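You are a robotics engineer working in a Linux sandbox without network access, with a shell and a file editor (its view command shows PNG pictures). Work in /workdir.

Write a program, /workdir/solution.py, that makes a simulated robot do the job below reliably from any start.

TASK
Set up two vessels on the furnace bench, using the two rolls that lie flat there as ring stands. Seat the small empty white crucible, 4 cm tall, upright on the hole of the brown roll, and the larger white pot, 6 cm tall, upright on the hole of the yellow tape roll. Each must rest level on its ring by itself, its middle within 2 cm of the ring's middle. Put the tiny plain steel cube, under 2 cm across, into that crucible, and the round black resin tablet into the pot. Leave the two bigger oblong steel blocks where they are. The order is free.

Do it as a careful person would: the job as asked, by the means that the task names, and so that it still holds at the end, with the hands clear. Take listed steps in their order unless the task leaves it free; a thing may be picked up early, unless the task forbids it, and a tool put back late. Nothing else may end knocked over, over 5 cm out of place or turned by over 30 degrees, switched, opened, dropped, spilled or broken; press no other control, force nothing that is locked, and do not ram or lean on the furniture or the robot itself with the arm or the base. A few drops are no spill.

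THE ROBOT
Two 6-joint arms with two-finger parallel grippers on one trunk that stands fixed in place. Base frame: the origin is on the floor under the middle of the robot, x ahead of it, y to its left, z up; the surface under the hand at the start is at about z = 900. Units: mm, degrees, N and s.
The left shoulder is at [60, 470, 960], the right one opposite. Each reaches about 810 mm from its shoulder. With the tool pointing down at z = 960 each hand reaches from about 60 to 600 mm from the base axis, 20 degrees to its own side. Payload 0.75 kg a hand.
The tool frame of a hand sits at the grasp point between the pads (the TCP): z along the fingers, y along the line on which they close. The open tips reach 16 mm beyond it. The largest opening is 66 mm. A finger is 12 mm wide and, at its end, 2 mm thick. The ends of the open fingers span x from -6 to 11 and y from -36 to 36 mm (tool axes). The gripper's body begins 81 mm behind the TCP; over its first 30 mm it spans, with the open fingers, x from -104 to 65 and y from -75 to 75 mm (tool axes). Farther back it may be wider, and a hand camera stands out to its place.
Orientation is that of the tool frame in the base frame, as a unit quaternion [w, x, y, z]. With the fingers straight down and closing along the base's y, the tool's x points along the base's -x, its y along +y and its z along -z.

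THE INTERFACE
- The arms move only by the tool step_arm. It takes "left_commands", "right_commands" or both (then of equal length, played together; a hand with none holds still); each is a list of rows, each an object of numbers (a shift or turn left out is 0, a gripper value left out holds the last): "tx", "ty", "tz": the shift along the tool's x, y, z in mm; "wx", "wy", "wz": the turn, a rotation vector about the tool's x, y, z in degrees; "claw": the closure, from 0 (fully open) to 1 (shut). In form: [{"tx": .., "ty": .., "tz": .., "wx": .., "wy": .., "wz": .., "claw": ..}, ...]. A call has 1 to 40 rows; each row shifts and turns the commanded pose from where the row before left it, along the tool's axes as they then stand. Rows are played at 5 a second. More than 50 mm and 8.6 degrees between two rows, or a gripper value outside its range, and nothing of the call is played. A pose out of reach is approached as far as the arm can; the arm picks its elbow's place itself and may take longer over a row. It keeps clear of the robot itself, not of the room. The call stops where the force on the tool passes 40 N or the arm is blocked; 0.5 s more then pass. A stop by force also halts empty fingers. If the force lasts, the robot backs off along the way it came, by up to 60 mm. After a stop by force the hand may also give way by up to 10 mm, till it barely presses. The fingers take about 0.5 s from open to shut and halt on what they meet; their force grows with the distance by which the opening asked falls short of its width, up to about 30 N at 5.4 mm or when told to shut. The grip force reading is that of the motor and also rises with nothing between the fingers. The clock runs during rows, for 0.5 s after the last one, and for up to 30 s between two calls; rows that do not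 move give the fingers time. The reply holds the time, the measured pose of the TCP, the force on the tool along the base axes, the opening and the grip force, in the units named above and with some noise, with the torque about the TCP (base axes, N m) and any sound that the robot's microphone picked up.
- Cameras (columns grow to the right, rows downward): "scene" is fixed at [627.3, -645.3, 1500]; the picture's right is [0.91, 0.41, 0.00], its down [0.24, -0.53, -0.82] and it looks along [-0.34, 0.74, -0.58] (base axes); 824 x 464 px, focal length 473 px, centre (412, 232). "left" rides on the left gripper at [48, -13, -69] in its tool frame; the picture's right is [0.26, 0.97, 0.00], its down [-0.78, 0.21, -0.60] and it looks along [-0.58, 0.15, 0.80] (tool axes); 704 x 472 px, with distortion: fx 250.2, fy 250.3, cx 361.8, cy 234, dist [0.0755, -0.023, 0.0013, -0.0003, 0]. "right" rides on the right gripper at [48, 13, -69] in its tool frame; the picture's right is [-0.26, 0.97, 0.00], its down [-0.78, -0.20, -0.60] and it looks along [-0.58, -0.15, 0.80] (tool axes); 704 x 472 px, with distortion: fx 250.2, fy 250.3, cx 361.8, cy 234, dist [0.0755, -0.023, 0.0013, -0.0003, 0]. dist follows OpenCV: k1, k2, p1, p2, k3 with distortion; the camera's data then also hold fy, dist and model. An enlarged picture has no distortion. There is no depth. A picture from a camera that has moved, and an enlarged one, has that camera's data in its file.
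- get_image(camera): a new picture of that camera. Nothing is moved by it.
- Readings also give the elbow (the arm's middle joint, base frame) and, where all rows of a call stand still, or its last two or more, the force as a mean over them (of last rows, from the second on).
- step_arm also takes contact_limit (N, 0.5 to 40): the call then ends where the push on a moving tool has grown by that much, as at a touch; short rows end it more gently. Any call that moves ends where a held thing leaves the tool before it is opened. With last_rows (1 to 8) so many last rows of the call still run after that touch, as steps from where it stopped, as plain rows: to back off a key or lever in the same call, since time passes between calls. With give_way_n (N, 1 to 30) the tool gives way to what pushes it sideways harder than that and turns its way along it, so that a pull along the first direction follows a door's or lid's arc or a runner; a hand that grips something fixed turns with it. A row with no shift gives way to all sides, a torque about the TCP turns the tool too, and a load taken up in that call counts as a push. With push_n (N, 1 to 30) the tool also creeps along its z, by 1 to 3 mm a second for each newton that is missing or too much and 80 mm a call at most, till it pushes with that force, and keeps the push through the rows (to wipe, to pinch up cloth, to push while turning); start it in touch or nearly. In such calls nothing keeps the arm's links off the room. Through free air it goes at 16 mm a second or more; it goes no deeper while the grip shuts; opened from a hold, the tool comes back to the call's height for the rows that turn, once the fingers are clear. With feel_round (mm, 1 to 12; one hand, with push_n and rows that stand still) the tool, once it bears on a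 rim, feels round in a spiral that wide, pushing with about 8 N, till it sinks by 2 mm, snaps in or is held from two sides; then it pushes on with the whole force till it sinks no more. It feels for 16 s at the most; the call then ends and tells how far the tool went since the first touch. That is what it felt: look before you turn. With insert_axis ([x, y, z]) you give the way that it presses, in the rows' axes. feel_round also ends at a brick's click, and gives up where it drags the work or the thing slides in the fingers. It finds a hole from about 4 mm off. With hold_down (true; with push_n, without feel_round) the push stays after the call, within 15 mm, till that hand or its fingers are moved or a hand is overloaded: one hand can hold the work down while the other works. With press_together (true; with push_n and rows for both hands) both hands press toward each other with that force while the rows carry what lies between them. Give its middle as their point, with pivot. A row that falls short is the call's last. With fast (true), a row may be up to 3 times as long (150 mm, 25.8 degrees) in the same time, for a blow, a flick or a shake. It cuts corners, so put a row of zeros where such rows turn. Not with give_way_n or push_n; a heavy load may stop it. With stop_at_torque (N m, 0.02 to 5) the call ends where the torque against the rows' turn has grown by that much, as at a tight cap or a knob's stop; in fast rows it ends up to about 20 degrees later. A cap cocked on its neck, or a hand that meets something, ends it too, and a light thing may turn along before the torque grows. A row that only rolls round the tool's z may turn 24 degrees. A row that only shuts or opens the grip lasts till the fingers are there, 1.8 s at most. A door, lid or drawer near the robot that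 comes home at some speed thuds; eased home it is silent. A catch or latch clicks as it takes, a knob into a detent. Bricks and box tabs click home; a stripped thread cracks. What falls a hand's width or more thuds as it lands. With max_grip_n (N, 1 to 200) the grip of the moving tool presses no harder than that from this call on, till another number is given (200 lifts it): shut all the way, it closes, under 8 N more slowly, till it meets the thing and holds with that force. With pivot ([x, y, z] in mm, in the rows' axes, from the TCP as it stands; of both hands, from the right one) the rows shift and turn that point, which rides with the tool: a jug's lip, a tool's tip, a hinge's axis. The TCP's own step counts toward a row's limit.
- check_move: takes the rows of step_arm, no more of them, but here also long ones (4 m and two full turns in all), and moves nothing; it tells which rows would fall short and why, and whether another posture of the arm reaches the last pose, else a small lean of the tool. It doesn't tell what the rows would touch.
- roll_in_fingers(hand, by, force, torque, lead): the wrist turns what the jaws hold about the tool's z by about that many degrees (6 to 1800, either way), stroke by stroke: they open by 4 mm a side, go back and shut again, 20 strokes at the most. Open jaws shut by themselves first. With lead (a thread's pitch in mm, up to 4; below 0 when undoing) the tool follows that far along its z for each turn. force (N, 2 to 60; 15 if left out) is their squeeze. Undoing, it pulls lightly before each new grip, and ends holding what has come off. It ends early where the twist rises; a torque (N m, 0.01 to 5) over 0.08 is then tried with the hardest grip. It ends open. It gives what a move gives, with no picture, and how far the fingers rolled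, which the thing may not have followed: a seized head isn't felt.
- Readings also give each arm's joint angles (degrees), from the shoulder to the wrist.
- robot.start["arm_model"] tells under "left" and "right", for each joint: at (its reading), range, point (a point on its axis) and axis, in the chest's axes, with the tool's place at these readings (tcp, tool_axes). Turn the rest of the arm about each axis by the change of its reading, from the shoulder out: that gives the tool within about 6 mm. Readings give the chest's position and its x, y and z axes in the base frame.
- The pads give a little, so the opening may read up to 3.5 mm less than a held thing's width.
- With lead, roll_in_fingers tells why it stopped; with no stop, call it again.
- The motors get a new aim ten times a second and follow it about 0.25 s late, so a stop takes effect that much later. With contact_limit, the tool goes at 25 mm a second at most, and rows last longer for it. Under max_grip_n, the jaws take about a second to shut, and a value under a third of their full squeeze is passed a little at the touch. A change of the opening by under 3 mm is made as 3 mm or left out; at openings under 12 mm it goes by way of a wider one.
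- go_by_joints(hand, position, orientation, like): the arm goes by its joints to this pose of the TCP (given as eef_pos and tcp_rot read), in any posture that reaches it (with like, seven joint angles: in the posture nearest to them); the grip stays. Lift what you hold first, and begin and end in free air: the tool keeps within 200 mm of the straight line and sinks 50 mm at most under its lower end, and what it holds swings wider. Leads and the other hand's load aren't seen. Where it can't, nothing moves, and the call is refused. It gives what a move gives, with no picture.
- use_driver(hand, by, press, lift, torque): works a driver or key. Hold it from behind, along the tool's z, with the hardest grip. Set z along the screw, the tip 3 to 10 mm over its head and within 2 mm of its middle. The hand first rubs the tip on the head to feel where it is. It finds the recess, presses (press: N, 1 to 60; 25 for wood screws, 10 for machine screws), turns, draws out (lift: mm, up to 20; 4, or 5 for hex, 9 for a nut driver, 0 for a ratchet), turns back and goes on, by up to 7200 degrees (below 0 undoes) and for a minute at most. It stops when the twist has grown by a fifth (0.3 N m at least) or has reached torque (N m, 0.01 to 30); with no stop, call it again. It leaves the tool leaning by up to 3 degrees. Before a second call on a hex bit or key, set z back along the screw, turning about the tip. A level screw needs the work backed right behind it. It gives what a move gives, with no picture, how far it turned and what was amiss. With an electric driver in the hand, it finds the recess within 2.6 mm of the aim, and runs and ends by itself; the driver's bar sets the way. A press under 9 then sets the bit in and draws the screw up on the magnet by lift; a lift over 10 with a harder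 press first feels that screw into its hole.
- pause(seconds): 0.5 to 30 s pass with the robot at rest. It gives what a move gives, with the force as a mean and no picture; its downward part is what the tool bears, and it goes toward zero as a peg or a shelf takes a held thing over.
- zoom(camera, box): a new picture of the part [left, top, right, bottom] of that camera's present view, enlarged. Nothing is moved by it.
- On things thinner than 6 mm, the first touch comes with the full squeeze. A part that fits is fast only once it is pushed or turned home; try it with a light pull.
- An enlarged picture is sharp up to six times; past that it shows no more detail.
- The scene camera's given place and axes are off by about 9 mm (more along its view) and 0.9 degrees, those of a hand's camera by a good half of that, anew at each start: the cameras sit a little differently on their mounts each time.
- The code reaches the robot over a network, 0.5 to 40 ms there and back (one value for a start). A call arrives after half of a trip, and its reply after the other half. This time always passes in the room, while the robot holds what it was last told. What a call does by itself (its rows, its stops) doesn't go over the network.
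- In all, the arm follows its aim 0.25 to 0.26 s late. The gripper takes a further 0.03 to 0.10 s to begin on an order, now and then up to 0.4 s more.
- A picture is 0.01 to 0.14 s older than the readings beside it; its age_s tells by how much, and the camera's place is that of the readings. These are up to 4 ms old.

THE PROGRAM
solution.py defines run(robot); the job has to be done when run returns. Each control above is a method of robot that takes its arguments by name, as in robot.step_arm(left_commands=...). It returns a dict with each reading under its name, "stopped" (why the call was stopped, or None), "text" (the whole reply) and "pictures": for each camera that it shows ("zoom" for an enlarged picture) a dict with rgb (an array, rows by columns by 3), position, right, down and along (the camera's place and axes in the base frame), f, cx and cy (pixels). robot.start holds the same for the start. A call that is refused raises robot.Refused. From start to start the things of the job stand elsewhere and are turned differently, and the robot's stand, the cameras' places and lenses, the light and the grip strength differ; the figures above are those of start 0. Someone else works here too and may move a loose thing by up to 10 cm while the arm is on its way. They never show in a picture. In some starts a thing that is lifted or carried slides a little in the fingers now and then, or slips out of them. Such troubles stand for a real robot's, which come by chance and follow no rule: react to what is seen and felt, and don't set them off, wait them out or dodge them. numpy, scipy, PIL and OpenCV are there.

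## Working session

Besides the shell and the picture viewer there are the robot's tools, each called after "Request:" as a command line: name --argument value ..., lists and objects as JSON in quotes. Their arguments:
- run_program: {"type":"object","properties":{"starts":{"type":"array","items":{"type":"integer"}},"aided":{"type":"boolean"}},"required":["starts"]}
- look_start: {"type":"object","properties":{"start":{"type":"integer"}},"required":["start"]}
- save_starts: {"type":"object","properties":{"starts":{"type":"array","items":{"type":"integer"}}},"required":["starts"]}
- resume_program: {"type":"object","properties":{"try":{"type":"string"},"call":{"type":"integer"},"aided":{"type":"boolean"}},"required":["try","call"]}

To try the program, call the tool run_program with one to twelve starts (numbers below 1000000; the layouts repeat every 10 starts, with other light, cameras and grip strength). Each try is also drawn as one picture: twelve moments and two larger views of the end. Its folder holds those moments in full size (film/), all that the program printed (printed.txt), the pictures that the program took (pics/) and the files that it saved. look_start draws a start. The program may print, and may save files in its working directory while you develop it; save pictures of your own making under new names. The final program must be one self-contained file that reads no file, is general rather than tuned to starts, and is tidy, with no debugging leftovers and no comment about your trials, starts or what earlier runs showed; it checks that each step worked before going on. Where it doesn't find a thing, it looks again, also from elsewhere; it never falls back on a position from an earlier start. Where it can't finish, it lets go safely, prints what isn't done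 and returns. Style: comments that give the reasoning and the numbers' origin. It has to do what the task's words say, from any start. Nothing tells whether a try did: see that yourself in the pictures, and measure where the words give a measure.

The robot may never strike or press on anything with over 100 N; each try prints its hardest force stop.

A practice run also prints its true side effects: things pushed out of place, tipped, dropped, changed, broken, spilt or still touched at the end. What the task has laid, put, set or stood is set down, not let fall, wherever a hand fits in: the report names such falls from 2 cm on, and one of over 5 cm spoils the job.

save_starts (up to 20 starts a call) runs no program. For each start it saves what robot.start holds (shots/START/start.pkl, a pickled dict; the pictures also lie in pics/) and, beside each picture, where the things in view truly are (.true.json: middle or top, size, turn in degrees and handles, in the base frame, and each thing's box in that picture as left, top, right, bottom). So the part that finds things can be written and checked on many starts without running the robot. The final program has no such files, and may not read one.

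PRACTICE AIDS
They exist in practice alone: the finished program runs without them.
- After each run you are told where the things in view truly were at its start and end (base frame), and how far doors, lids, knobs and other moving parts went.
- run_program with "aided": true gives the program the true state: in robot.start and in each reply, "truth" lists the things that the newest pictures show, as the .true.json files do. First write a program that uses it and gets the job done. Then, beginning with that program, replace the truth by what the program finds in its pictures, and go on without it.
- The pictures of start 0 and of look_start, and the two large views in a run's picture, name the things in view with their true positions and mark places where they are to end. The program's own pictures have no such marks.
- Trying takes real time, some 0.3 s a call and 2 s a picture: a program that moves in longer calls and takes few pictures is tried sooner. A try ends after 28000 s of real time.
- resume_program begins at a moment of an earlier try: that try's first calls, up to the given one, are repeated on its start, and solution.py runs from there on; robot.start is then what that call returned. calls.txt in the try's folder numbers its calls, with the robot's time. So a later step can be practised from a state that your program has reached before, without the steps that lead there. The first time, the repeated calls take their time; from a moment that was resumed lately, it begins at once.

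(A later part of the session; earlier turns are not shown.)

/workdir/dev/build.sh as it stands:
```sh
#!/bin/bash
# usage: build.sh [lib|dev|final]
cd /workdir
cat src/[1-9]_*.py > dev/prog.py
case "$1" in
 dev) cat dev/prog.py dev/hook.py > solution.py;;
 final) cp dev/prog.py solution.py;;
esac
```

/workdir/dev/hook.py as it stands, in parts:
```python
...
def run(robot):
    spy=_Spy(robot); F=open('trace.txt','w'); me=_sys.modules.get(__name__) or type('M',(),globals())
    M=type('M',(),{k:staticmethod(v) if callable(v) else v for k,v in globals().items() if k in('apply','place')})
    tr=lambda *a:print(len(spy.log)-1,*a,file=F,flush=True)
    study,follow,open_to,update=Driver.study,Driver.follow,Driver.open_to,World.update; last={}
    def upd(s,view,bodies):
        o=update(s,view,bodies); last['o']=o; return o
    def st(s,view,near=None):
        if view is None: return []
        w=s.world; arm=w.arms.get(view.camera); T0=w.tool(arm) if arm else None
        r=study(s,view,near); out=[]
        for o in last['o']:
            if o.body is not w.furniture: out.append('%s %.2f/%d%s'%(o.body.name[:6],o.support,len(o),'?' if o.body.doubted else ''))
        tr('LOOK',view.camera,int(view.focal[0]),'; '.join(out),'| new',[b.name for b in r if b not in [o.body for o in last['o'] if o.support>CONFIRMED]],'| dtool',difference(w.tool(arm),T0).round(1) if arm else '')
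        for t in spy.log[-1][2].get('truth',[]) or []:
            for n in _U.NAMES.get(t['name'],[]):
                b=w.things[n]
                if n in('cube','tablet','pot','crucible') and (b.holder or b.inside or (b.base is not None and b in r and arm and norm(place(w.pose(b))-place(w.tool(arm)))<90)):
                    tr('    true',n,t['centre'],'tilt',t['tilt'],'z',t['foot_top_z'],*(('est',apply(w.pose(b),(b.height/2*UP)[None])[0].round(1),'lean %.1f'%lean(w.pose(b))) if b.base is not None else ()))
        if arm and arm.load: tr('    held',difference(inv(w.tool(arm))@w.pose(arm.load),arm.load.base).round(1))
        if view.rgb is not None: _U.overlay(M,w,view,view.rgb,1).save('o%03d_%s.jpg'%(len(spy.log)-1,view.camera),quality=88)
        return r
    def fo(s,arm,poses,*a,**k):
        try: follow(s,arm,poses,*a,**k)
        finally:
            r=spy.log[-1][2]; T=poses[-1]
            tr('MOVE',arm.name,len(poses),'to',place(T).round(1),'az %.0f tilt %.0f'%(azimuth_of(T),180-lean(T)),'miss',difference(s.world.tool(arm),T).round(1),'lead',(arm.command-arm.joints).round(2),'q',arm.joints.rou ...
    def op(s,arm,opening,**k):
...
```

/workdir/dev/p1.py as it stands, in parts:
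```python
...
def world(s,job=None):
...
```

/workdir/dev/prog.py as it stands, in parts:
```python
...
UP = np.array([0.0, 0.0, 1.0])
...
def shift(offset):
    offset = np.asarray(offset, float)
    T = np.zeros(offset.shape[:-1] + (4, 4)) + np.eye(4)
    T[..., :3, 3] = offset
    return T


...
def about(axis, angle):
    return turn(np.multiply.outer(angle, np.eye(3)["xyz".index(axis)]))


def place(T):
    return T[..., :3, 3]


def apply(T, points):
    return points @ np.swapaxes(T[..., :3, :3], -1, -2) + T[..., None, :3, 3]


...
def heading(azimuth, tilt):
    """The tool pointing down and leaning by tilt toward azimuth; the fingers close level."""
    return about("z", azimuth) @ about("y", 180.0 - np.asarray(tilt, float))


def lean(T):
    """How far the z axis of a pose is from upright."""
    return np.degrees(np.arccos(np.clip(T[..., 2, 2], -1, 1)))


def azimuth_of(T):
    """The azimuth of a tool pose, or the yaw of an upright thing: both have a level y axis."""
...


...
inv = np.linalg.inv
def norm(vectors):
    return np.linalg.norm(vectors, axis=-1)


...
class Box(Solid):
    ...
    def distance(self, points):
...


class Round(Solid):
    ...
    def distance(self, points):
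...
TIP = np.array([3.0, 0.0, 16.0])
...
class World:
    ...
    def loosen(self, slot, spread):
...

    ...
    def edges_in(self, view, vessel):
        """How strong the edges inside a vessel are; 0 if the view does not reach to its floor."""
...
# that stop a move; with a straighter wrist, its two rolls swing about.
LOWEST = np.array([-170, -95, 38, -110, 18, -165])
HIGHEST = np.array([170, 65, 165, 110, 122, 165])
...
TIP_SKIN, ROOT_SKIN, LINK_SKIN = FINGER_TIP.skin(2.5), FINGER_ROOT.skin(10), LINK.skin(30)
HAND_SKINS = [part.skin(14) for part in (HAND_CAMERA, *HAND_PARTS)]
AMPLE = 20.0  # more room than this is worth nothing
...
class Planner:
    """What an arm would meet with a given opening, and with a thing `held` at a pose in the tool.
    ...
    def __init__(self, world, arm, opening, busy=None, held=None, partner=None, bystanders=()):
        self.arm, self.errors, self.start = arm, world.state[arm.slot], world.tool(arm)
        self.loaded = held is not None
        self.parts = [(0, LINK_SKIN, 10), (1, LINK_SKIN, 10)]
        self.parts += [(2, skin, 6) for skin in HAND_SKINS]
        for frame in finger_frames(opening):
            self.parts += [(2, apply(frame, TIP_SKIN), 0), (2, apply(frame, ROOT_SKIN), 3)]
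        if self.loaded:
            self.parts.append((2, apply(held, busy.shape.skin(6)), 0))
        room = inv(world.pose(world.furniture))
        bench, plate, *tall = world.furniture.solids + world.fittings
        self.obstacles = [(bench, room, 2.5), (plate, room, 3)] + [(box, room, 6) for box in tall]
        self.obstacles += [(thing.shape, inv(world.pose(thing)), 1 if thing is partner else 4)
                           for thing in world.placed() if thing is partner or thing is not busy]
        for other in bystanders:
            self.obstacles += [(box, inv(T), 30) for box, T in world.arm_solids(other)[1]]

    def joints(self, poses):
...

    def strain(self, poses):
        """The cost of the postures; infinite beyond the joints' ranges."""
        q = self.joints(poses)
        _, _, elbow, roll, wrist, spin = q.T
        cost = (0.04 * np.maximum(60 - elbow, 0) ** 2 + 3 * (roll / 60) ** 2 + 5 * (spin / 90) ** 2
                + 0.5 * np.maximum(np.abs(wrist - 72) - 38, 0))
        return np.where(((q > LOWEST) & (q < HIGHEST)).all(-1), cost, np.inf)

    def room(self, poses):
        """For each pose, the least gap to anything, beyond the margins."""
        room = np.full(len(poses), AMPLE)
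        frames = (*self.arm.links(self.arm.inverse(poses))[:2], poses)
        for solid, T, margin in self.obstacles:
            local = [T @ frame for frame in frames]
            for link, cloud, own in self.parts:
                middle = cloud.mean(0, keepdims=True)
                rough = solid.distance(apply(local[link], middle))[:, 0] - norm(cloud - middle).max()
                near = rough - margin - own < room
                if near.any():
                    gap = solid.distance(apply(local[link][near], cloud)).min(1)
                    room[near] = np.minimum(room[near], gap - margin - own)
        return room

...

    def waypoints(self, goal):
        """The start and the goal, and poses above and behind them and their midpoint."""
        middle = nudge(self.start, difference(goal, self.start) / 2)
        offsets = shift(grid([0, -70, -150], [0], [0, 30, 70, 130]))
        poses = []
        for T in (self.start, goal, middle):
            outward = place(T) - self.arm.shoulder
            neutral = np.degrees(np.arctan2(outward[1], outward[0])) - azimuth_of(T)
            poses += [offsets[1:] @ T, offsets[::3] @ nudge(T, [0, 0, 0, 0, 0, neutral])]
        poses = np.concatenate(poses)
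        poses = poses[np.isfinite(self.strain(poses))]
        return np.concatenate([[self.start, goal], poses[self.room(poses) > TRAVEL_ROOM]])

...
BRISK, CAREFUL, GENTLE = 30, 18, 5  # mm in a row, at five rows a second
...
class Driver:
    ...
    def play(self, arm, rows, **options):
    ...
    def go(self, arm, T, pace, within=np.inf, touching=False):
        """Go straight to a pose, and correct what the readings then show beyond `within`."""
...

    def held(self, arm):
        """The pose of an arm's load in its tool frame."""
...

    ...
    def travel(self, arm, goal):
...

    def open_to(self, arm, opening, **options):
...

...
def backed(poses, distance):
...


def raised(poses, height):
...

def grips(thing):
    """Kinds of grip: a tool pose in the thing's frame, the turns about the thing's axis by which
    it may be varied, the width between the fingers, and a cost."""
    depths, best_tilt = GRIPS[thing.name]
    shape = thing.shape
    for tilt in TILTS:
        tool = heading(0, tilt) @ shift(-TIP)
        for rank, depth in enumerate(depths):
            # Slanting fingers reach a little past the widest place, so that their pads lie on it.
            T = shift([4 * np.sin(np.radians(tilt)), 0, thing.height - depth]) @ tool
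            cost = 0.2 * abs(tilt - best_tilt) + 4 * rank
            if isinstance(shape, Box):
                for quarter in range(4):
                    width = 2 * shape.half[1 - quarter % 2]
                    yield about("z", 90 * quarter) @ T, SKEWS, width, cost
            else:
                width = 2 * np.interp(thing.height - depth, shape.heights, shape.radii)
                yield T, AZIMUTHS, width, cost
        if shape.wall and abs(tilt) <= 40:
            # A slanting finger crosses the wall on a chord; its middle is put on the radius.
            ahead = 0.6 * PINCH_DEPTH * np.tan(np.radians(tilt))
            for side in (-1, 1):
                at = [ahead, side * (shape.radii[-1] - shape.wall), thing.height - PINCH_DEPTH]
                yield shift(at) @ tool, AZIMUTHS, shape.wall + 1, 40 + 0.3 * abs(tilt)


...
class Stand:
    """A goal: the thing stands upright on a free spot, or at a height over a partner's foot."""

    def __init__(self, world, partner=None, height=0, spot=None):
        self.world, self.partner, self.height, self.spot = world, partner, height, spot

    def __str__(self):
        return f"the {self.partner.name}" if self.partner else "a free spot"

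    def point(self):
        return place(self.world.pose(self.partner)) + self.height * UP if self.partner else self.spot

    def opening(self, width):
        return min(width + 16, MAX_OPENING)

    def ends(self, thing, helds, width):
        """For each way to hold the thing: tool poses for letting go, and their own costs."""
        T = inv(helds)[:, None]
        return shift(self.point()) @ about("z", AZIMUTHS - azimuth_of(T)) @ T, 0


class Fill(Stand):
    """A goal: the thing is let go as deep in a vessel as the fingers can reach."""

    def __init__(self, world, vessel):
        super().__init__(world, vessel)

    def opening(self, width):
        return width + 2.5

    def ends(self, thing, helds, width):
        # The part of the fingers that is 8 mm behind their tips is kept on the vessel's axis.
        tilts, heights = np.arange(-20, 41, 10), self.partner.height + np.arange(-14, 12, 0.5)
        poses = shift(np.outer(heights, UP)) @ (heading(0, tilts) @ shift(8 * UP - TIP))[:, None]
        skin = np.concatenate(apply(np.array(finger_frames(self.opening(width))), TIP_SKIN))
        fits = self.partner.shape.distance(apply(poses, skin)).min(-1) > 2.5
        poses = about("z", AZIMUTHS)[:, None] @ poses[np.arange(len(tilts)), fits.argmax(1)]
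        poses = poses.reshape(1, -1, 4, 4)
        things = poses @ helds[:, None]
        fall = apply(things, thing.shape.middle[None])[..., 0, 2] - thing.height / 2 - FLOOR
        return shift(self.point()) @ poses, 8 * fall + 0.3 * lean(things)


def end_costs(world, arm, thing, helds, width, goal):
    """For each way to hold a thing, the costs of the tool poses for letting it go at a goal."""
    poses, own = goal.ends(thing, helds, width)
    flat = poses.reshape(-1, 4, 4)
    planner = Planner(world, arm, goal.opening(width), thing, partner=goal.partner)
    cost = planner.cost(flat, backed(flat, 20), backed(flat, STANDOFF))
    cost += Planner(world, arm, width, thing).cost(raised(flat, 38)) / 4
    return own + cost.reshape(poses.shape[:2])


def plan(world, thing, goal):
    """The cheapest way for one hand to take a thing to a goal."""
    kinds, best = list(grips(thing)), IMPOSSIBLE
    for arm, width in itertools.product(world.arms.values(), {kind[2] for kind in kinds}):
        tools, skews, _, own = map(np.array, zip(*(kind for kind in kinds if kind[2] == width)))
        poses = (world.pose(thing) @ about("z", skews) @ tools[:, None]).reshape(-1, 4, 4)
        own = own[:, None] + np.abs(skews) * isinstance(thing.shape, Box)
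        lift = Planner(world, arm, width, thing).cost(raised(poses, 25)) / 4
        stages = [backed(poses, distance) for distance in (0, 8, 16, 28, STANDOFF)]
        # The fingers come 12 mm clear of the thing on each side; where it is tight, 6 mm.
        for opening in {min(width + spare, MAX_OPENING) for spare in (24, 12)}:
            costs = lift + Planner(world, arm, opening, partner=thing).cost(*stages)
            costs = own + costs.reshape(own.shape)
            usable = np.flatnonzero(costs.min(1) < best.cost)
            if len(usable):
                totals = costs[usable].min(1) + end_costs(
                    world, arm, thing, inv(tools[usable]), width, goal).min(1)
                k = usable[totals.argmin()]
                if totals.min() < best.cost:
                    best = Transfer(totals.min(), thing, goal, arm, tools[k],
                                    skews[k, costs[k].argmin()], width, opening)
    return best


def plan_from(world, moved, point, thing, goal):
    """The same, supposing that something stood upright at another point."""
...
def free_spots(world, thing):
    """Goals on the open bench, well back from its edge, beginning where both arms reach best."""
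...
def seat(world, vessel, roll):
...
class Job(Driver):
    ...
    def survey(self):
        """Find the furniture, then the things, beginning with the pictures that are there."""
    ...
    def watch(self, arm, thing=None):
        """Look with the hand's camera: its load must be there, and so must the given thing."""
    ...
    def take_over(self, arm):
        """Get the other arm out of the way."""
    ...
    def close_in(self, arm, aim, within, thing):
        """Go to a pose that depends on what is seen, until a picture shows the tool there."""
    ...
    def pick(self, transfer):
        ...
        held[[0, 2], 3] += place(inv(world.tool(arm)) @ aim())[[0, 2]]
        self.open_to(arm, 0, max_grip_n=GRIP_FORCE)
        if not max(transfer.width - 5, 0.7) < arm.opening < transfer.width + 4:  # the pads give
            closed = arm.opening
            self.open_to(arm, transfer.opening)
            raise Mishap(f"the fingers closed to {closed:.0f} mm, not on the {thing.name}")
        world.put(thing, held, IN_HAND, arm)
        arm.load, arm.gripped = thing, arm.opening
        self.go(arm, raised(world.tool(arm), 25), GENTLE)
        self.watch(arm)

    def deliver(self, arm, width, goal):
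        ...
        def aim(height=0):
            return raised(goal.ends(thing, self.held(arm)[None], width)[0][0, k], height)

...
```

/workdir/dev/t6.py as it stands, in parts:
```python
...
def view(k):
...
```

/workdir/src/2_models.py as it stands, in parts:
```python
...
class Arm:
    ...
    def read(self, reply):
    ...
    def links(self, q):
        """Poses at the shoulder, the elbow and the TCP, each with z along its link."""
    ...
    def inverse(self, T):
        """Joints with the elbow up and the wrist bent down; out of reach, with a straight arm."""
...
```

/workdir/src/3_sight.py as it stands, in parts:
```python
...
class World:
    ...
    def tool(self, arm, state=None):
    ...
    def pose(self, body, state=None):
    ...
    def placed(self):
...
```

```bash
            t0=time.time(); t=j.next_move(c,v,r)
            if not t.arm: print('   NONE',c.name,v.name,c.inside); break
            show(j,t); print('%.1fs'%(time.time()-t0),flush=True)
            if isinstance(t.goal,P.Fill): c.inside=True; c.base=None
            else: w.put(v,P.shift(t.goal.point()),np.zeros(6))
if __name__=='__main__':
  for s in map(int,sys.argv[1:]):
    j=world(s); print(s); play(j)
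EOF
dev/build.sh lib; export OMP_NUM_THREADS=1 OPENBLAS_NUM_THREADS=1; cd dev; (python p1.py 0 1 2 3 4 > /tmp/a.txt 2>&1 & python p1.py 5 6 7 8 9 > /tmp/b.txt 2>&1; wait); cat /tmp/a.txt /tmp/b.txt | sed 's/  */ /g'
```

```text
0
 cube > crucible right c 198 w 16 op 40 skew 0 az 131 tilt -25 q [ 97. -27. 66. -83.] room 3.4 -> az 120 tilt 0 q [ 74. 0. 80. -79.] fall 18.3 2.7s
 crucible > brown roll right c 25 w 43 op 66 az 11 tilt 45 q [113. -56. 34. 83.] room 9.7 -> az 30 tilt 45 q [ 55. -20. 41. 28.] 1.3s
 pot > yellow roll left c 308 w 60 op 66 az -5 tilt 40 q [120. 49. 40. -83.] room 1.1 -> az -75 tilt 40 q [114. -29. 34. 44.] 3.1s
 tablet > pot left c 283 w 36 op 60 az -61 tilt 30 q [55. -4. 53. 7.] room 11.0 -> az -60 tilt 10 q [83. -1. 75. 3.] fall 31.1 1.2s
1
 NONE cube crucible False
 tablet > pot left c 271 w 36 op 60 az -76 tilt 20 q [61. -3. 62. 9.] room 11.0 -> az -45 tilt 10 q [109. 0. 62. -1.] fall 30.4 2.9s
 pot > yellow roll left c 27 w 60 op 66 az -31 tilt 30 q [127. 18. 34. -32.] room 0.9 -> az -60 tilt 30 q [76. -5. 52. 10.] 1.8s
2
 crucible > brown roll right c 219 w 43 op 66 az 44 tilt 45 q [102. 51. 34. -75.] room 5.4 -> az 15 tilt 45 q [ 87. -35. 33. 50.] 4.0s
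 cube > crucible right c 194 w 16 op 40 skew 0 az 90 tilt 5 q [ 86. 5. 71. -77.] room 5.1 -> az 30 tilt 20 q [56. -2. 69. 6.] fall 19.9 1.6s
 pot > yellow roll left c 337 w 60 op 66 az -7 tilt 40 q [108. 43. 36. -68.] room 1.1 -> az -30 tilt 40 q [ 80. 19. 40. -29.] 3.3s
 tablet > pot left c 312 w 36 op 60 az -61 tilt 40 q [51. -0. 42. 0.] room 10.4 -> az -30 tilt 30 q [ 63. 10. 61. -20.] fall 34.1 1.2s
3
 cube > crucible right c 247 w 16 op 40 skew -12 az 158 tilt -35 q [ 92. -38. 50. -102.] room 0.1 -> az 45 tilt 0 q [ 94. 0. 72. -19.] fall 19.0 1.6s
 crucible > brown roll right c 41 w 43 op 66 az 107 tilt 55 q [ 101. 53. 82. -124.] room 9.6 -> az 30 tilt 55 q [ 48. -21. 31. 25.] 1.3s
 tablet > pot left c 331 w 36 op 60 az -64 tilt 40 q [47. -5. 44. 8.] room 6.7 -> az -0 tilt 40 q [121. 43. 38. -69.] fall 35.9 2.1s
 pot > yellow roll left c 40 w 60 op 66 az 17 tilt 45 q [ 120. 57. 50. -101.] room 1.3 -> az -0 tilt 45 q [ 65. 43. 61. -71.] 1.0s
4
 cube > crucible right c 224 w 18 op 30 skew 0 az -127 tilt -35 q [102. 38. 41. 111.] room 2.7 -> az 30 tilt 0 q [111. 0. 68. -6.] fall 21.0 2.4s
 crucible > brown roll right c 8 w 43 op 66 az 17 tilt 20 q [128. -5. 44. 12.] room 9.6 -> az 30 tilt 20 q [76. -3. 60. 9.] 1.6s
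 tablet > pot left c 331 w 36 op 60 az 94 tilt -40 q [ 55. -25. 46. -140.] room 9.4 -> az -135 tilt -20 q [71. 20. 85. 80.] fall 34.2 2.4s
 pot > yellow roll right c 26 w 60 op 66 az 58 tilt 45 q [52. -3. 38. 4.] room 1.3 -> az 45 tilt 45 q [71. -3. 35. 4.] 1.5s
5
 crucible > [355. -20. 900.] right c 196 w 43 op 66 az -0 tilt 45 q [112. -57. 37. 86.] room 9.7 -> az 30 tilt 45 q [101. -50. 33. 72.] 6.9s
 cube > crucible right c 171 w 16 op 28 skew 0 az 16 tilt 5 q [92. -3. 66. 32.] room 5.0 -> az 60 tilt 10 q [66. 1. 72. -4.] fall 18.1 3.9s
 crucible > brown roll left c 36 w 43 op 66 az 15 tilt 55 q [ 57. 55. 84. -102.] room 8.1 -> az -15 tilt 55 q [ 63. 48. 36. -62.] 1.9s
 pot > yellow roll left c 289 w 60 op 66 az 16 tilt 50 q [ 132. 67. 48. -111.] room 1.4 -> az -15 tilt 50 q [120. 60. 43. -89.] 3.8s
 tablet > pot left c 264 w 36 op 60 az -60 tilt 0 q [64. 0. 82. -4.] room 11.0 -> az -75 tilt 0 q [78. -0. 87. 26.] fall 29.5 1.6s
6
 cube > crucible right c 188 w 18 op 42 skew 0 az 42 tilt 20 q [57. 2. 63. -6.] room 3.8 -> az 30 tilt 10 q [87. 0. 65. -2.] fall 19.4 1.4s
 crucible > brown roll right c 21 w 43 op 66 az 1 tilt 40 q [112. -44. 34. 68.] room 9.7 -> az 45 tilt 40 q [54. 0. 45. -0.] 1.4s
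 tablet > pot left c 312 w 36 op 48 az -53 tilt 40 q [46. 1. 45. -2.] room 3.4 -> az -0 tilt 10 q [ 96. 6. 66. -38.] fall 32.1 1.8s
 pot > yellow roll left c 27 w 60 op 66 az -43 tilt 30 q [118. -11. 33. 21.] room 0.9 -> az -45 tilt 30 q [96. 3. 45. -5.] 1.4s
7
 cube > crucible right c 167 w 16 op 40 skew 0 az -55 tilt 0 q [99. -0. 68. 79.] room 5.5 -> az 45 tilt 0 q [97. 0. 71. -2.] fall 17.5 3.0s
 crucible > brown roll right c 25 w 43 op 66 az 15 tilt 40 q [128. -49. 34. 77.] room 9.7 -> az -0 tilt 40 q [ 60. -36. 61. 65.] 1.6s
 tablet > pot left c 275 w 36 op 60 az -58 tilt 25 q [ 60. 4. 57. -10.] room 11.0 -> az -30 tilt 10 q [120. -1. 60. 6.] fall 30.7 2.5s
 pot > yellow roll left c 27 w 60 op 66 az -15 tilt 30 q [138. 14. 33. -25.] room 0.9 -> az -45 tilt 30 q [122. -2. 41. 3.] 1.6s
8
 cube > crucible right c 163 w 16 op 40 skew 0 az 37 tilt 0 q [83. -0. 73. 9.] room 5.5 -> az 45 tilt 0 q [ 67. 0. 82. -17.] fall 17.5 4.0s
 NONE cube crucible True
 pot > [500. -10. 900.] left c 323 w 4 op 28 az -180 tilt -35 q [115. 22. 32. 144.] room 3.6 -> az 165 tilt -35 q [ 57. 24. 57. 135.] 3.6s
 tablet > pot right c 298 w 36 op 60 az 51 tilt 25 q [74. -2. 50. 5.] room 11.0 -> az 45 tilt 30 q [53. -1. 58. 2.] fall 33.4 2.0s
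 pot > yellow roll left c 30 w 60 op 66 az -30 tilt 45 q [ 70. 28. 35. -40.] room 1.3 -> az -15 tilt 45 q [107. 41. 34. -59.] 0.9s
9
 cube > crucible right c 170 w 16 op 28 skew 0 az 71 tilt 5 q [ 98. 5. 66. -76.] room 5.0 -> az -0 tilt 0 q [115. 0. 68. -7.] fall 17.5 3.0s
 crucible > brown roll right c 12 w 43 op 66 az -19 tilt 30 q [138. -16. 33. 30.] room 9.6 -> az 45 tilt 30 q [58. 4. 56. -8.] 1.5s
 pot > yellow roll left c 305 w 60 op 66 az -12 tilt 40 q [112. 43. 34. -68.] room 1.1 -> az -60 tilt 40 q [81. -6. 37. 8.] 3.0s
 tablet > pot right c 280 w 36 op 60 az 33 tilt 15 q [129. 1. 47. -2.] room 11.0 -> az 60 tilt 20 q [61. 3. 72. -8.] fall 31.9 1.0s
```

```bash
cd /workdir/dev && cat > p2.py <<'EOF'
from p1 import *
def limiting(pl,w,T):
    frames=(*pl.arm.links(pl.arm.inverse(T))[:2],T); best=(99,)
    names=['upper','fore','cam','rail','brack','motor','tip','root','tip','root','load']
    on=['bench','plate','ctrl','chamber','label','lid','oven','door','quench','handle','gate','knob','switch','ohandle','dials','bracket']
    for i,(s,M,m) in enumerate(pl.obstacles):
        for k,(l,c,o) in enumerate(pl.parts):
            g=s.distance(P.apply(M@frames[l],c)).min()-m-o
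            if g<best[0]: best=(round(g,1),names[k],on[i] if i<16 else [t.name for t in w.placed() if t.shape is s])
    return best
def why(w,pl,stages,labels,n=6):
    st=np.max([pl.strain(s) for s in stages],0); ok=np.flatnonzero(np.isfinite(st))
    print(pl.arm.name,'reachable',len(ok),'of',len(st))
    if not len(ok): return
    R=np.array([pl.room(s[ok]) for s in stages])
    for k in np.argsort(-R.min(0))[:n]:
        i=R[:,k].argmin(); T=stages[0][ok[k]]; print('  ',labels[ok[k]],'strain %.0f'%st[ok[k]],'stage',i,limiting(pl,w,stages[i][ok[k]]),pl.joints(T).round(0))
if __name__=='__main__':
    j=world(1); w=j.world; c=j.things['cube']; print(P.place(w.pose(c)),P.azimuth_of(w.pose(c)))
    L=[];Ps=[]
    for T,sk,wd,_ in P.grips(c):
        for s in sk: X=w.pose(c)@P.about('z',s)@T; Ps.append(X); L.append((int(P.azimuth_of(X)),int(s),int(180-P.lean(X))))
    Ps=np.array(Ps); a=w.arms['right']
    why(w,P.Planner(w,a,28,partner=c),[P.backed(Ps,d) for d in(0,8,16,28,45)]+[P.raised(Ps,25)],L)
    j=world(8); w=j.world; v=j.things['crucible']; g=P.seat(w,v,j.things['brown roll'])
    K=[k for k in P.grips(v)]; Ps=g.ends(v,P.inv(np.array([k[0] for k in K])),43)[0].reshape(-1,4,4); L=[(int(P.azimuth_of(X)),int(180-P.lean(X)),int(k[2])) for k,Y in zip(K,Ps.reshape(-1,24,4,4)) for X in Y]
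    for a in w.arms.values(): why(w,P.Planner(w,a,59,v,partner=g.partner),[Ps,P.backed(Ps,20),P.backed(Ps,45),P.raised(Ps,38)],L)
    for s in P.free_spots(w,v): print(s.spot, P.plan_from(w,v,s.spot,v,g).cost, P.plan(w,v,s).cost)
EOF
python p2.py
```

```text
[ 499. -374.  900.] 83.0
right reachable 780 of 1080
   (173, 0, 39) strain 15 stage 0 (np.float64(-0.2), 'tip', 'plate') [  20.    5.  123.  -49.   23. -111.]
   (173, 0, 39) strain 15 stage 0 (np.float64(-0.2), 'tip', 'plate') [  20.    5.  123.  -49.   23. -112.]
   (-7, 0, 45) strain 14 stage 5 (np.float64(-0.6), 'tip', 'switch') [ 21.   5. 125. -66.  21.  86.]
   (-7, 0, 45) strain 15 stage 5 (np.float64(-0.6), 'tip', 'switch') [ 21.   5. 125. -67.  21.  87.]
   (-7, 0, 50) strain 20 stage 0 (np.float64(-1.7), 'cam', 'bench') [ 22.   5. 128. -88.  22. 108.]
   (-19, -12, 50) strain 12 stage 0 (np.float64(-3.1), 'tip', 'plate') [ 27.   8. 124. -77.  35. 108.]
left reachable 22 of 1464
   (0, 65, 43) strain 23 stage 0 (np.float64(-8.0), 'rail', 'oven') [-49.  53.  45.  64.  49. -79.]
   (0, 70, 43) strain 17 stage 0 (np.float64(-8.0), 'rail', 'oven') [-49.  53.  49.  74.  48. -88.]
   (165, 54, 43) strain 19 stage 0 (np.float64(-27.4), 'rail', 'oven') [-44.  47.  52.  41.  37. 128.]
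   (-15, 70, 43) strain 15 stage 0 (np.float64(-27.4), 'rail', 'oven') [-45.  45.  65.  84.  28. -94.]
   (165, 59, 43) strain 13 stage 0 (np.float64(-27.5), 'rail', 'oven') [-44.  45.  58.  53.  32. 115.]
   (-15, 65, 43) strain 11 stage 0 (np.float64(-27.6), 'rail', 'oven') [-45.  45.  61.  67.  29. -78.]
right reachable 0 of 1464
[470. -10. 900.] inf 8.538910102309979
[530.   5. 900.] inf 16.44036366344915
[515. -55. 900.] inf 8.47529379219568
[515.  65. 900.] inf 27.744163181963334
[ 500. -115.  900.] inf 6.963010853219733
[575. -55. 900.] inf 14.896745933212687
[ 440. -160.  900.] inf 6.967398414894869
[ 560. -115.  900.] inf 8.269160280252589
```

```bash
cd /workdir && cat > dev/ed.py <<'EOF'
def sub(f,a,b):
    f='/workdir/src/'+{1:'1_geometry',2:'2_models',3:'3_sight',4:'4_motion',5:'5_job'}[f]+'.py'
    s=open(f).read(); assert s.count(a)==1,(f,s.count(a),a); open(f,'w').write(s.replace(a,b))
def span(f,a,z,b):
    f='/workdir/src/'+{1:'1_geometry',2:'2_models',3:'3_sight',4:'4_motion',5:'5_job'}[f]+'.py'
    s=open(f).read(); assert s.count(a)==1,(f,s.count(a),a); i=s.index(a); j=s.index(z,i) if z else len(s); open(f,'w').write(s[:i]+b+s[j:])
EOF
cd dev && python - <<'EOF'
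from ed import *
sub(4,"LOWEST = np.array([-170, -95, 38, -110, 18, -165])","LOWEST = np.array([-170, -95, 30, -110, 15, -165])")
sub(4,"[(2, skin, 6) for skin in HAND_SKINS]","[(2, skin, 5) for skin in HAND_SKINS]")
sub(4,"(2, apply(frame, ROOT_SKIN), 3)]","(2, apply(frame, ROOT_SKIN), 2)]")
sub(4,"[(bench, room, 2.5), (plate, room, 3)] + [(box, room, 6) for box in tall]","[(bench, room, 2), (plate, room, 1.5)] + [(box, room, 3.5) for box in tall]")
sub(4,"1 if thing is partner else 4)","1 if thing is partner else 2.5)")
span(4,"    def room(self, poses):","    def waypoints",'''    def gaps(self, poses):
        """For each obstacle and each pose, the gap beyond the margins."""
        gaps = np.full((len(self.obstacles), len(poses)), AMPLE)
        frames = (*self.arm.links(self.arm.inverse(poses))[:2], poses)
        for gap, (solid, T, margin) in zip(gaps, self.obstacles):
            local = [T @ frame for frame in frames]
            for link, cloud, own in self.parts:
                middle = cloud.mean(0, keepdims=True)
                rough = solid.distance(apply(local[link], middle))[:, 0] - norm(cloud - middle).max()
                near = rough - margin - own < gap
                if near.any():
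                    exact = solid.distance(apply(local[link][near], cloud)).min(1)
                    gap[near] = np.minimum(gap[near], exact - margin - own)
        return gaps

    def room(self, poses):
        return self.gaps(poses).min(0)

    def cost(self, *stages):
        """The cost of passing through several stacks of poses: strain and lack of room."""
        cost = np.max([self.strain(poses) for poses in stages], 0)
        gaps = np.full((len(self.obstacles), len(cost)), AMPLE)
        for poses in stages:
            alive = np.isfinite(cost) & (gaps >= 0).all(0)
            if alive.any():
                gaps[:, alive] = np.minimum(gaps[:, alive], self.gaps(poses[alive]))
        tightness = 100 / (1.5 + np.abs(gaps)) - 100 / (1.5 + AMPLE)
        return np.where((gaps >= 0).all(0), cost + tightness.sum(0), np.inf)

''')
sub(4,'''cost = (0.04 * np.maximum(60 - elbow, 0) ** 2 + 3 * (roll / 60) ** 2 + 5 * (spin / 90) ** 2
                + 0.5 * np.maximum(np.abs(wrist - 72) - 38, 0))''','''cost = (0.002 * np.maximum(65 - elbow, 0) ** 3 + 5 * (roll / 60) ** 2 + 6 * (spin / 90) ** 2
                + 0.8 * np.maximum(np.abs(wrist - 72) - 38, 0))''')
sub(5,'''def grips(thing):''','''def above(poses, height):
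    """Raised, and a little drawn back: at full stretch the arm needs no more reach up there."""
    return shift(height * (UP - 0.28 * poses[..., :3, 2] * [1, 1, 0])) @ poses


def grips(thing):''')
sub(5,"cost(raised(flat, 38)) / 4","cost(goal.over(flat, 35)) / 4")
sub(5,"return raised(goal.ends(thing, self.held(arm)[None], width)[0][0, k], height)","return goal.over(goal.ends(thing, self.held(arm)[None], width)[0][0, k], height)")
sub(5,'''over a partner's foot."""

''','''over a partner's foot."""

    over = staticmethod(above)

''')
sub(5,'''as the fingers can reach."""

''','''as the fingers can reach."""

    over = staticmethod(raised)

''')
sub(5,"cost(raised(poses, 25)) / 4","cost(above(poses, 25)) / 4")
sub(5,"self.go(arm, raised(world.tool(arm), 25), GENTLE)","self.go(arm, above(world.tool(arm), 25), GENTLE)")
EOF
cd /workdir; dev/build.sh lib; export OMP_NUM_THREADS=1 OPENBLAS_NUM_THREADS=1; cd dev; (python p1.py 0 1 2 3 4 > /tmp/a.txt 2>&1 & python p1.py 5 6 7 8 9 > /tmp/b.txt 2>&1; wait); cat /tmp/a.txt /tmp/b.txt | sed 's/  */ /g'
```

```text
0
 cube > crucible right c 225 w 16 op 40 skew 12 az -37 tilt 20 q [ 99. -22. 61. 80.] room 4.3 -> az 30 tilt 10 q [85. -2. 65. 12.] fall 18.4 3.7s
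 crucible > brown roll right c 31 w 43 op 66 az 71 tilt 45 q [113. 56. 35. -84.] room 9.7 -> az 30 tilt 45 q [ 55. -20. 41. 28.] 1.6s
 pot > yellow roll left c 323 w 60 op 66 az -5 tilt 40 q [120. 49. 40. -83.] room 1.1 -> az -75 tilt 40 q [114. -29. 34. 44.] 3.7s
 tablet > pot left c 298 w 36 op 60 az -61 tilt 30 q [55. -4. 53. 7.] room 11.0 -> az -60 tilt 10 q [83. -1. 75. 3.] fall 31.1 1.3s
1
 cube > crucible right c 322 w 18 op 30 skew 0 az 173 tilt -40 q [ 123. -49. 23. -112.] room 1.2 -> az 15 tilt 0 q [133. 0. 68. -4.] fall 21.4 3.5s
 crucible > brown roll right c 20 w 43 op 66 az 12 tilt 35 q [157. 3. 36. -5.] room 9.6 -> az -0 tilt 35 q [105. -34. 46. 63.] 2.1s
 tablet > pot left c 289 w 36 op 60 az -61 tilt 20 q [ 60. 3. 62. -10.] room 11.0 -> az -45 tilt 10 q [109. 0. 62. -1.] fall 30.4 3.1s
 pot > yellow roll left c 40 w 59 op 66 az -61 tilt 30 q [128. -19. 33. 35.] room 1.3 -> az -60 tilt 30 q [77. -5. 51. 10.] 1.8s
2
 crucible > brown roll right c 240 w 43 op 66 az 44 tilt 45 q [102. 51. 34. -75.] room 8.9 -> az 15 tilt 45 q [ 87. -35. 33. 50.] 4.7s
 cube > crucible right c 215 w 16 op 40 skew 0 az 90 tilt 5 q [ 86. 5. 71. -77.] room 5.6 -> az 30 tilt 20 q [56. -2. 69. 6.] fall 19.9 1.8s
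 tablet > pot left c 344 w 36 op 60 az -61 tilt 40 q [51. -0. 42. 0.] room 10.9 -> az -15 tilt 40 q [108. 33. 33. -50.] fall 35.9 2.5s
 pot > yellow roll left c 41 w 59 op 66 az -7 tilt 40 q [109. 44. 35. -69.] room 1.5 -> az -30 tilt 40 q [ 81. 19. 39. -29.] 1.4s
3
 cube > crucible right c 285 w 16 op 40 skew -12 az 158 tilt -35 q [ 92. -38. 50. -102.] room 2.6 -> az 45 tilt 0 q [ 94. 0. 72. -19.] fall 19.0 2.5s
 crucible > brown roll right c 54 w 43 op 66 az 92 tilt 55 q [ 112. 60. 70. -121.] room 9.6 -> az 30 tilt 55 q [ 48. -21. 31. 25.] 1.5s
 tablet > pot left c 358 w 36 op 60 az -64 tilt 40 q [47. -5. 44. 8.] room 9.2 -> az -0 tilt 40 q [121. 43. 38. -69.] fall 35.9 2.7s
 pot > yellow roll left c 57 w 59 op 66 az 32 tilt 45 q [ 112. 52. 62. -110.] room 1.7 -> az -0 tilt 45 q [ 66. 43. 61. -72.] 1.5s
4
 cube > crucible right c 259 w 16 op 40 skew 12 az 155 tilt -30 q [ 95. -31. 50. -109.] room 3.5 -> az 30 tilt 0 q [112. 0. 68. -6.] fall 18.6 3.5s
 crucible > brown roll right c 7 w 43 op 66 az 17 tilt 20 q [128. -5. 44. 12.] room 9.6 -> az 30 tilt 20 q [76. -3. 60. 9.] 1.7s
 tablet > pot left c 349 w 36 op 60 az -71 tilt 40 q [ 58. -10. 40. 15.] room 9.0 -> az 30 tilt 40 q [ 83. 41. 77. -100.] fall 35.9 2.9s
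 pot > yellow roll right c 37 w 59 op 66 az 58 tilt 45 q [52. -3. 37. 4.] room 1.7 -> az 45 tilt 45 q [72. -3. 34. 4.] 1.8s
5
 cube > crucible right c 287 w 16 op 28 skew 0 az 16 tilt 15 q [100. -10. 54. 39.] room 4.7 -> az -0 tilt 40 q [108. -44. 40. 72.] fall 23.5 4.8s
 crucible > brown roll right c 53 w 43 op 66 az -15 tilt 55 q [109. -70. 53. 111.] room 9.6 -> az 30 tilt 55 q [ 48. -28. 33. 34.] 1.3s
 pot > yellow roll left c 314 w 60 op 66 az 16 tilt 50 q [ 132. 67. 48. -111.] room 1.4 -> az -75 tilt 50 q [123. -59. 35. 82.] 4.4s
 tablet > pot left c 289 w 36 op 60 az -60 tilt 0 q [64. 0. 82. -4.] room 11.0 -> az -165 tilt 0 q [ 79. -0. 87. 116.] fall 29.5 1.7s
6
 cube > crucible right c 208 w 18 op 42 skew 0 az 42 tilt 20 q [57. 2. 63. -6.] room 4.3 -> az 30 tilt 10 q [87. 0. 65. -2.] fall 19.4 2.1s
 crucible > brown roll right c 23 w 43 op 66 az 1 tilt 40 q [112. -44. 34. 68.] room 9.7 -> az 45 tilt 40 q [54. 0. 45. -0.] 1.4s
 tablet > pot left c 351 w 36 op 48 az -53 tilt 40 q [46. 1. 45. -2.] room 5.0 -> az -75 tilt 10 q [95. -8. 68. 47.] fall 32.1 2.0s
 pot > yellow roll left c 40 w 59 op 66 az -13 tilt 30 q [117. 22. 36. -42.] room 1.3 -> az -45 tilt 30 q [97. 3. 44. -6.] 1.5s
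7
 cube > crucible right c 185 w 16 op 40 skew 0 az -55 tilt 0 q [99. -0. 68. 79.] room 6.0 -> az 45 tilt 0 q [97. 0. 71. -2.] fall 17.5 3.4s
 crucible > brown roll right c 31 w 43 op 66 az 15 tilt 40 q [128. -49. 34. 77.] room 9.7 -> az -0 tilt 40 q [ 60. -36. 61. 65.] 1.7s
 tablet > pot left c 290 w 36 op 60 az -58 tilt 25 q [ 60. 4. 57. -10.] room 11.0 -> az -30 tilt 10 q [120. -1. 60. 6.] fall 30.7 2.7s
 pot > yellow roll left c 40 w 59 op 66 az -15 tilt 30 q [139. 14. 32. -25.] room 1.3 -> az -45 tilt 30 q [123. -2. 40. 3.] 1.7s
8
 cube > crucible right c 183 w 16 op 40 skew 0 az 37 tilt 0 q [83. -0. 73. 9.] room 6.0 -> az 45 tilt 0 q [ 67. 0. 82. -17.] fall 17.5 4.6s
 crucible > brown roll right c 121 w 43 op 66 az -40 tilt 60 q [ 90. -64. 75. 116.] room 4.0 -> az 45 tilt 60 q [35. 8. 29. -9.] 1.2s
 pot > [500. -10. 900.] left c 341 w 4 op 28 az -180 tilt -35 q [115. 22. 32. 144.] room 3.6 -> az 165 tilt -35 q [ 57. 24. 57. 135.] 5.0s
 tablet > pot right c 316 w 36 op 60 az 51 tilt 25 q [74. -2. 50. 5.] room 11.0 -> az 45 tilt 30 q [53. -1. 58. 2.] fall 33.4 2.4s
 pot > yellow roll left c 43 w 60 op 66 az -30 tilt 45 q [ 70. 28. 35. -40.] room 1.3 -> az -15 tilt 45 q [107. 41. 34. -59.] 1.1s
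9
 cube > crucible right c 206 w 16 op 28 skew 0 az 71 tilt 5 q [ 98. 5. 66. -76.] room 5.0 -> az -0 tilt 0 q [115. 0. 68. -7.] fall 17.5 3.8s
 crucible > brown roll right c 13 w 43 op 66 az -19 tilt 30 q [138. -16. 33. 30.] room 9.6 -> az 30 tilt 30 q [57. -7. 57. 14.] 1.6s
 pot > yellow roll left c 319 w 59 op 66 az -12 tilt 40 q [113. 45. 33. -69.] room 1.5 -> az -60 tilt 40 q [82. -6. 36. 9.] 3.5s
 tablet > pot right c 294 w 36 op 60 az 33 tilt 15 q [129. 1. 47. -2.] room 11.0 -> az 60 tilt 20 q [61. 3. 72. -8.] fall 31.9 1.1s
```

```bash
cd /workdir && python - <<'EOF'
s=open('dev/hook.py').read()
s=s.replace("        if arm and arm.load: tr(","""        for n in('crucible','pot'):
            if w.things[n] in r and not w.things[n].holder:
                e=w.edges_in(view,w.things[n])
                if e: tr('    EDGES',n,'%.3f faint %.3f'%(e,view.faint),'in' if w.things[{'pot':'tablet','crucible':'cube'}[n]].vessel else 'empty')
        if arm and arm.load: tr(""")
s=s.replace("'lead',(arm.command-arm.joints).round(2),","")
s=s.replace("'az %.0f tilt %.0f'%(azimuth_of(T),180-lean(T))","'az %.0f t %.0f'%(azimuth_of(T),180-lean(T))")
s=s.replace("'q',arm.joints.round(0),","'q',arm.joints[2:].round(0),")
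s=s.replace("tr=lambda *a:print(len(spy.log)-1,*a,file=F,flush=True)","tr=lambda *a:print(' '.join(' '.join(map(str,(len(spy.log)-1,)+a)).replace('[ ','[').replace(' ]',']').split(' ')).replace('   ',' ').replace('  ',' '),file=F,flush=True)")
open('dev/hook.py','w').write(s)
EOF
dev/build.sh lib; cat dev/prog.py > solution.py; cat >> solution.py <<'EOF'

def run(robot):
    j=Job(robot); j.survey(); w=j.world
    for name,hand,depths,az in(('crucible','right',(3,6,9,12,15,18),45),('pot','left',(3,6,9,12,15,18),-30)):
        v=j.things[name]; arm=j.arms[hand]; j.take_over(arm); j.open_to(arm,5)
        aim=lambda d:shift(place(w.pose(v))+(v.height-d)*UP)@heading(az,0)@shift(-TIP)
        j.travel(arm,aim(-40)); j.watch(arm,v); j.close_in(arm,lambda:aim(-10),1.2,v)
        for d in depths:
            j.close_in(arm,lambda:aim(d),1.2,v)
            o=[]
            for k in range(2):
                j.play(arm,[{'claw':c} for c in np.linspace(.9,.45 if name=='crucible' else .1,8)]+[{},{}]); o.append(arm.opening)
                if k: j.watch(arm)
                j.open_to(arm,5)
            print(name,'depth %.1f'%(place(w.pose(v))[2]+v.height-apply(w.tool(arm),TIP[None])[0,2]),o)
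            w.loosen(v.slot,[2,2,0,0,0,0])
        j.go(arm,aim(-40),GENTLE)
EOF
cat dev/hook.py >> solution.py
```

```text
(no output)
```

Request:
run_program --starts '[7]' --aided true

```text
start 7: the program ran to its end; ended at 503 s after 118 calls; force stops 0; side effects: none; picture: runs/009_start7/film.png
truly, at the start (base frame, mm): crucible middle [351.0, -197.0, 920.0], turned 15.0 degrees; emery cloth roll middle [510.0, -48.0, 920.0], turned 49.0 degrees; dosing pot middle [350.0, 333.0, 930.0], turned 90.0 degrees; tape roll middle [334.0, 211.0, 925.0], turned -89.0 degrees; steel section middle [427.0, -300.0, 907.0], turned 125.0 degrees; resin tablet middle [317.0, -90.0, 911.0], turned 167.0 degrees; steel test block middle [390.0, 51.0, 908.0], turned -80.0 degrees; steel test block middle [390.0, -99.0, 908.0], turned -100.0 degrees; quench furnace heat switch middle [555.0, -272.0, 966.0], turned to 0.0 degrees (shut 0.0, open 90.0); quench furnace drop gate middle [688.0, -70.0, 1083.0], slid to 0.0 (shut 0.0, open 122.0)
truly, at the end (base frame, mm): crucible middle [352.0, -193.0, 920.0], turned 22.0 degrees; emery cloth roll middle [510.0, -48.0, 920.0], turned 49.0 degrees; dosing pot middle [357.0, 335.0, 930.0], turned 85.0 degrees; tape roll middle [334.0, 211.0, 925.0], turned -89.0 degrees; steel section middle [427.0, -300.0, 907.0], turned 125.0 degrees; resin tablet middle [317.0, -90.0, 911.0], turned 167.0 degrees; glued stud pair middle [370.0, 550.0, 938.0], turned 90.0 degrees; steel test block middle [390.0, 51.0, 908.0], turned -80.0 degrees; curing oven door middle [489.0, 533.0, 1207.0], turned to 0.0 degrees (shut 0.0, open 110.0); glued stud pair middle [380.0, 650.0, 938.0], turned 90.0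 degrees; quench furnace heat switch middle [555.0, -272.0, 966.0], turned to 0.0 degrees (shut 0.0, open 90.0); steel test block middle [390.0, -99.0, 908.0], turned -100.0 degrees
truly, parts that move: quench furnace heat switch turns from 0 (shut) to 90 (open) degrees: 0 at the start, 0 to 0 on the way, 0 at the end; quench furnace drop gate slides from 0 (shut) to 122 (open) mm: 0 at the start, 0 to 0 on the way, 0 at the end; curing oven door turns from 0 (shut) to 110 (open) degrees: 0 at the start, 0 to 0 on the way, 0 at the end; curing oven heat dial turns from 0 (shut) to 180 (open) degrees: 0 at the start, 0 to 0 on the way, 0 at the end; curing oven power switch turns from 0 (shut) to 90 (open) degrees: 0 at the start, 0 to 0 on the way, 0 at the end
crucible depth 5.9 [27.0, 26.5]
crucible depth 4.4 [26.0, 27.2]
crucible depth 8.0 [24.4, 24.8]
crucible depth 9.8 [19.2, 21.1]
crucible depth 14.9 [14.6, 15.3]
crucible depth 18.1 [10.1, 10.5]
pot depth 5.2 [44.9, 44.9]
pot depth 5.2 [44.9, 45.1]
pot depth 7.5 [41.0, 41.7]
pot depth 13.6 [37.1, 36.9]
pot depth 18.1 [33.7, 33.3]
pot depth 17.5 [33.9, 34.5]
calls 119 real 801 cpu 22
```

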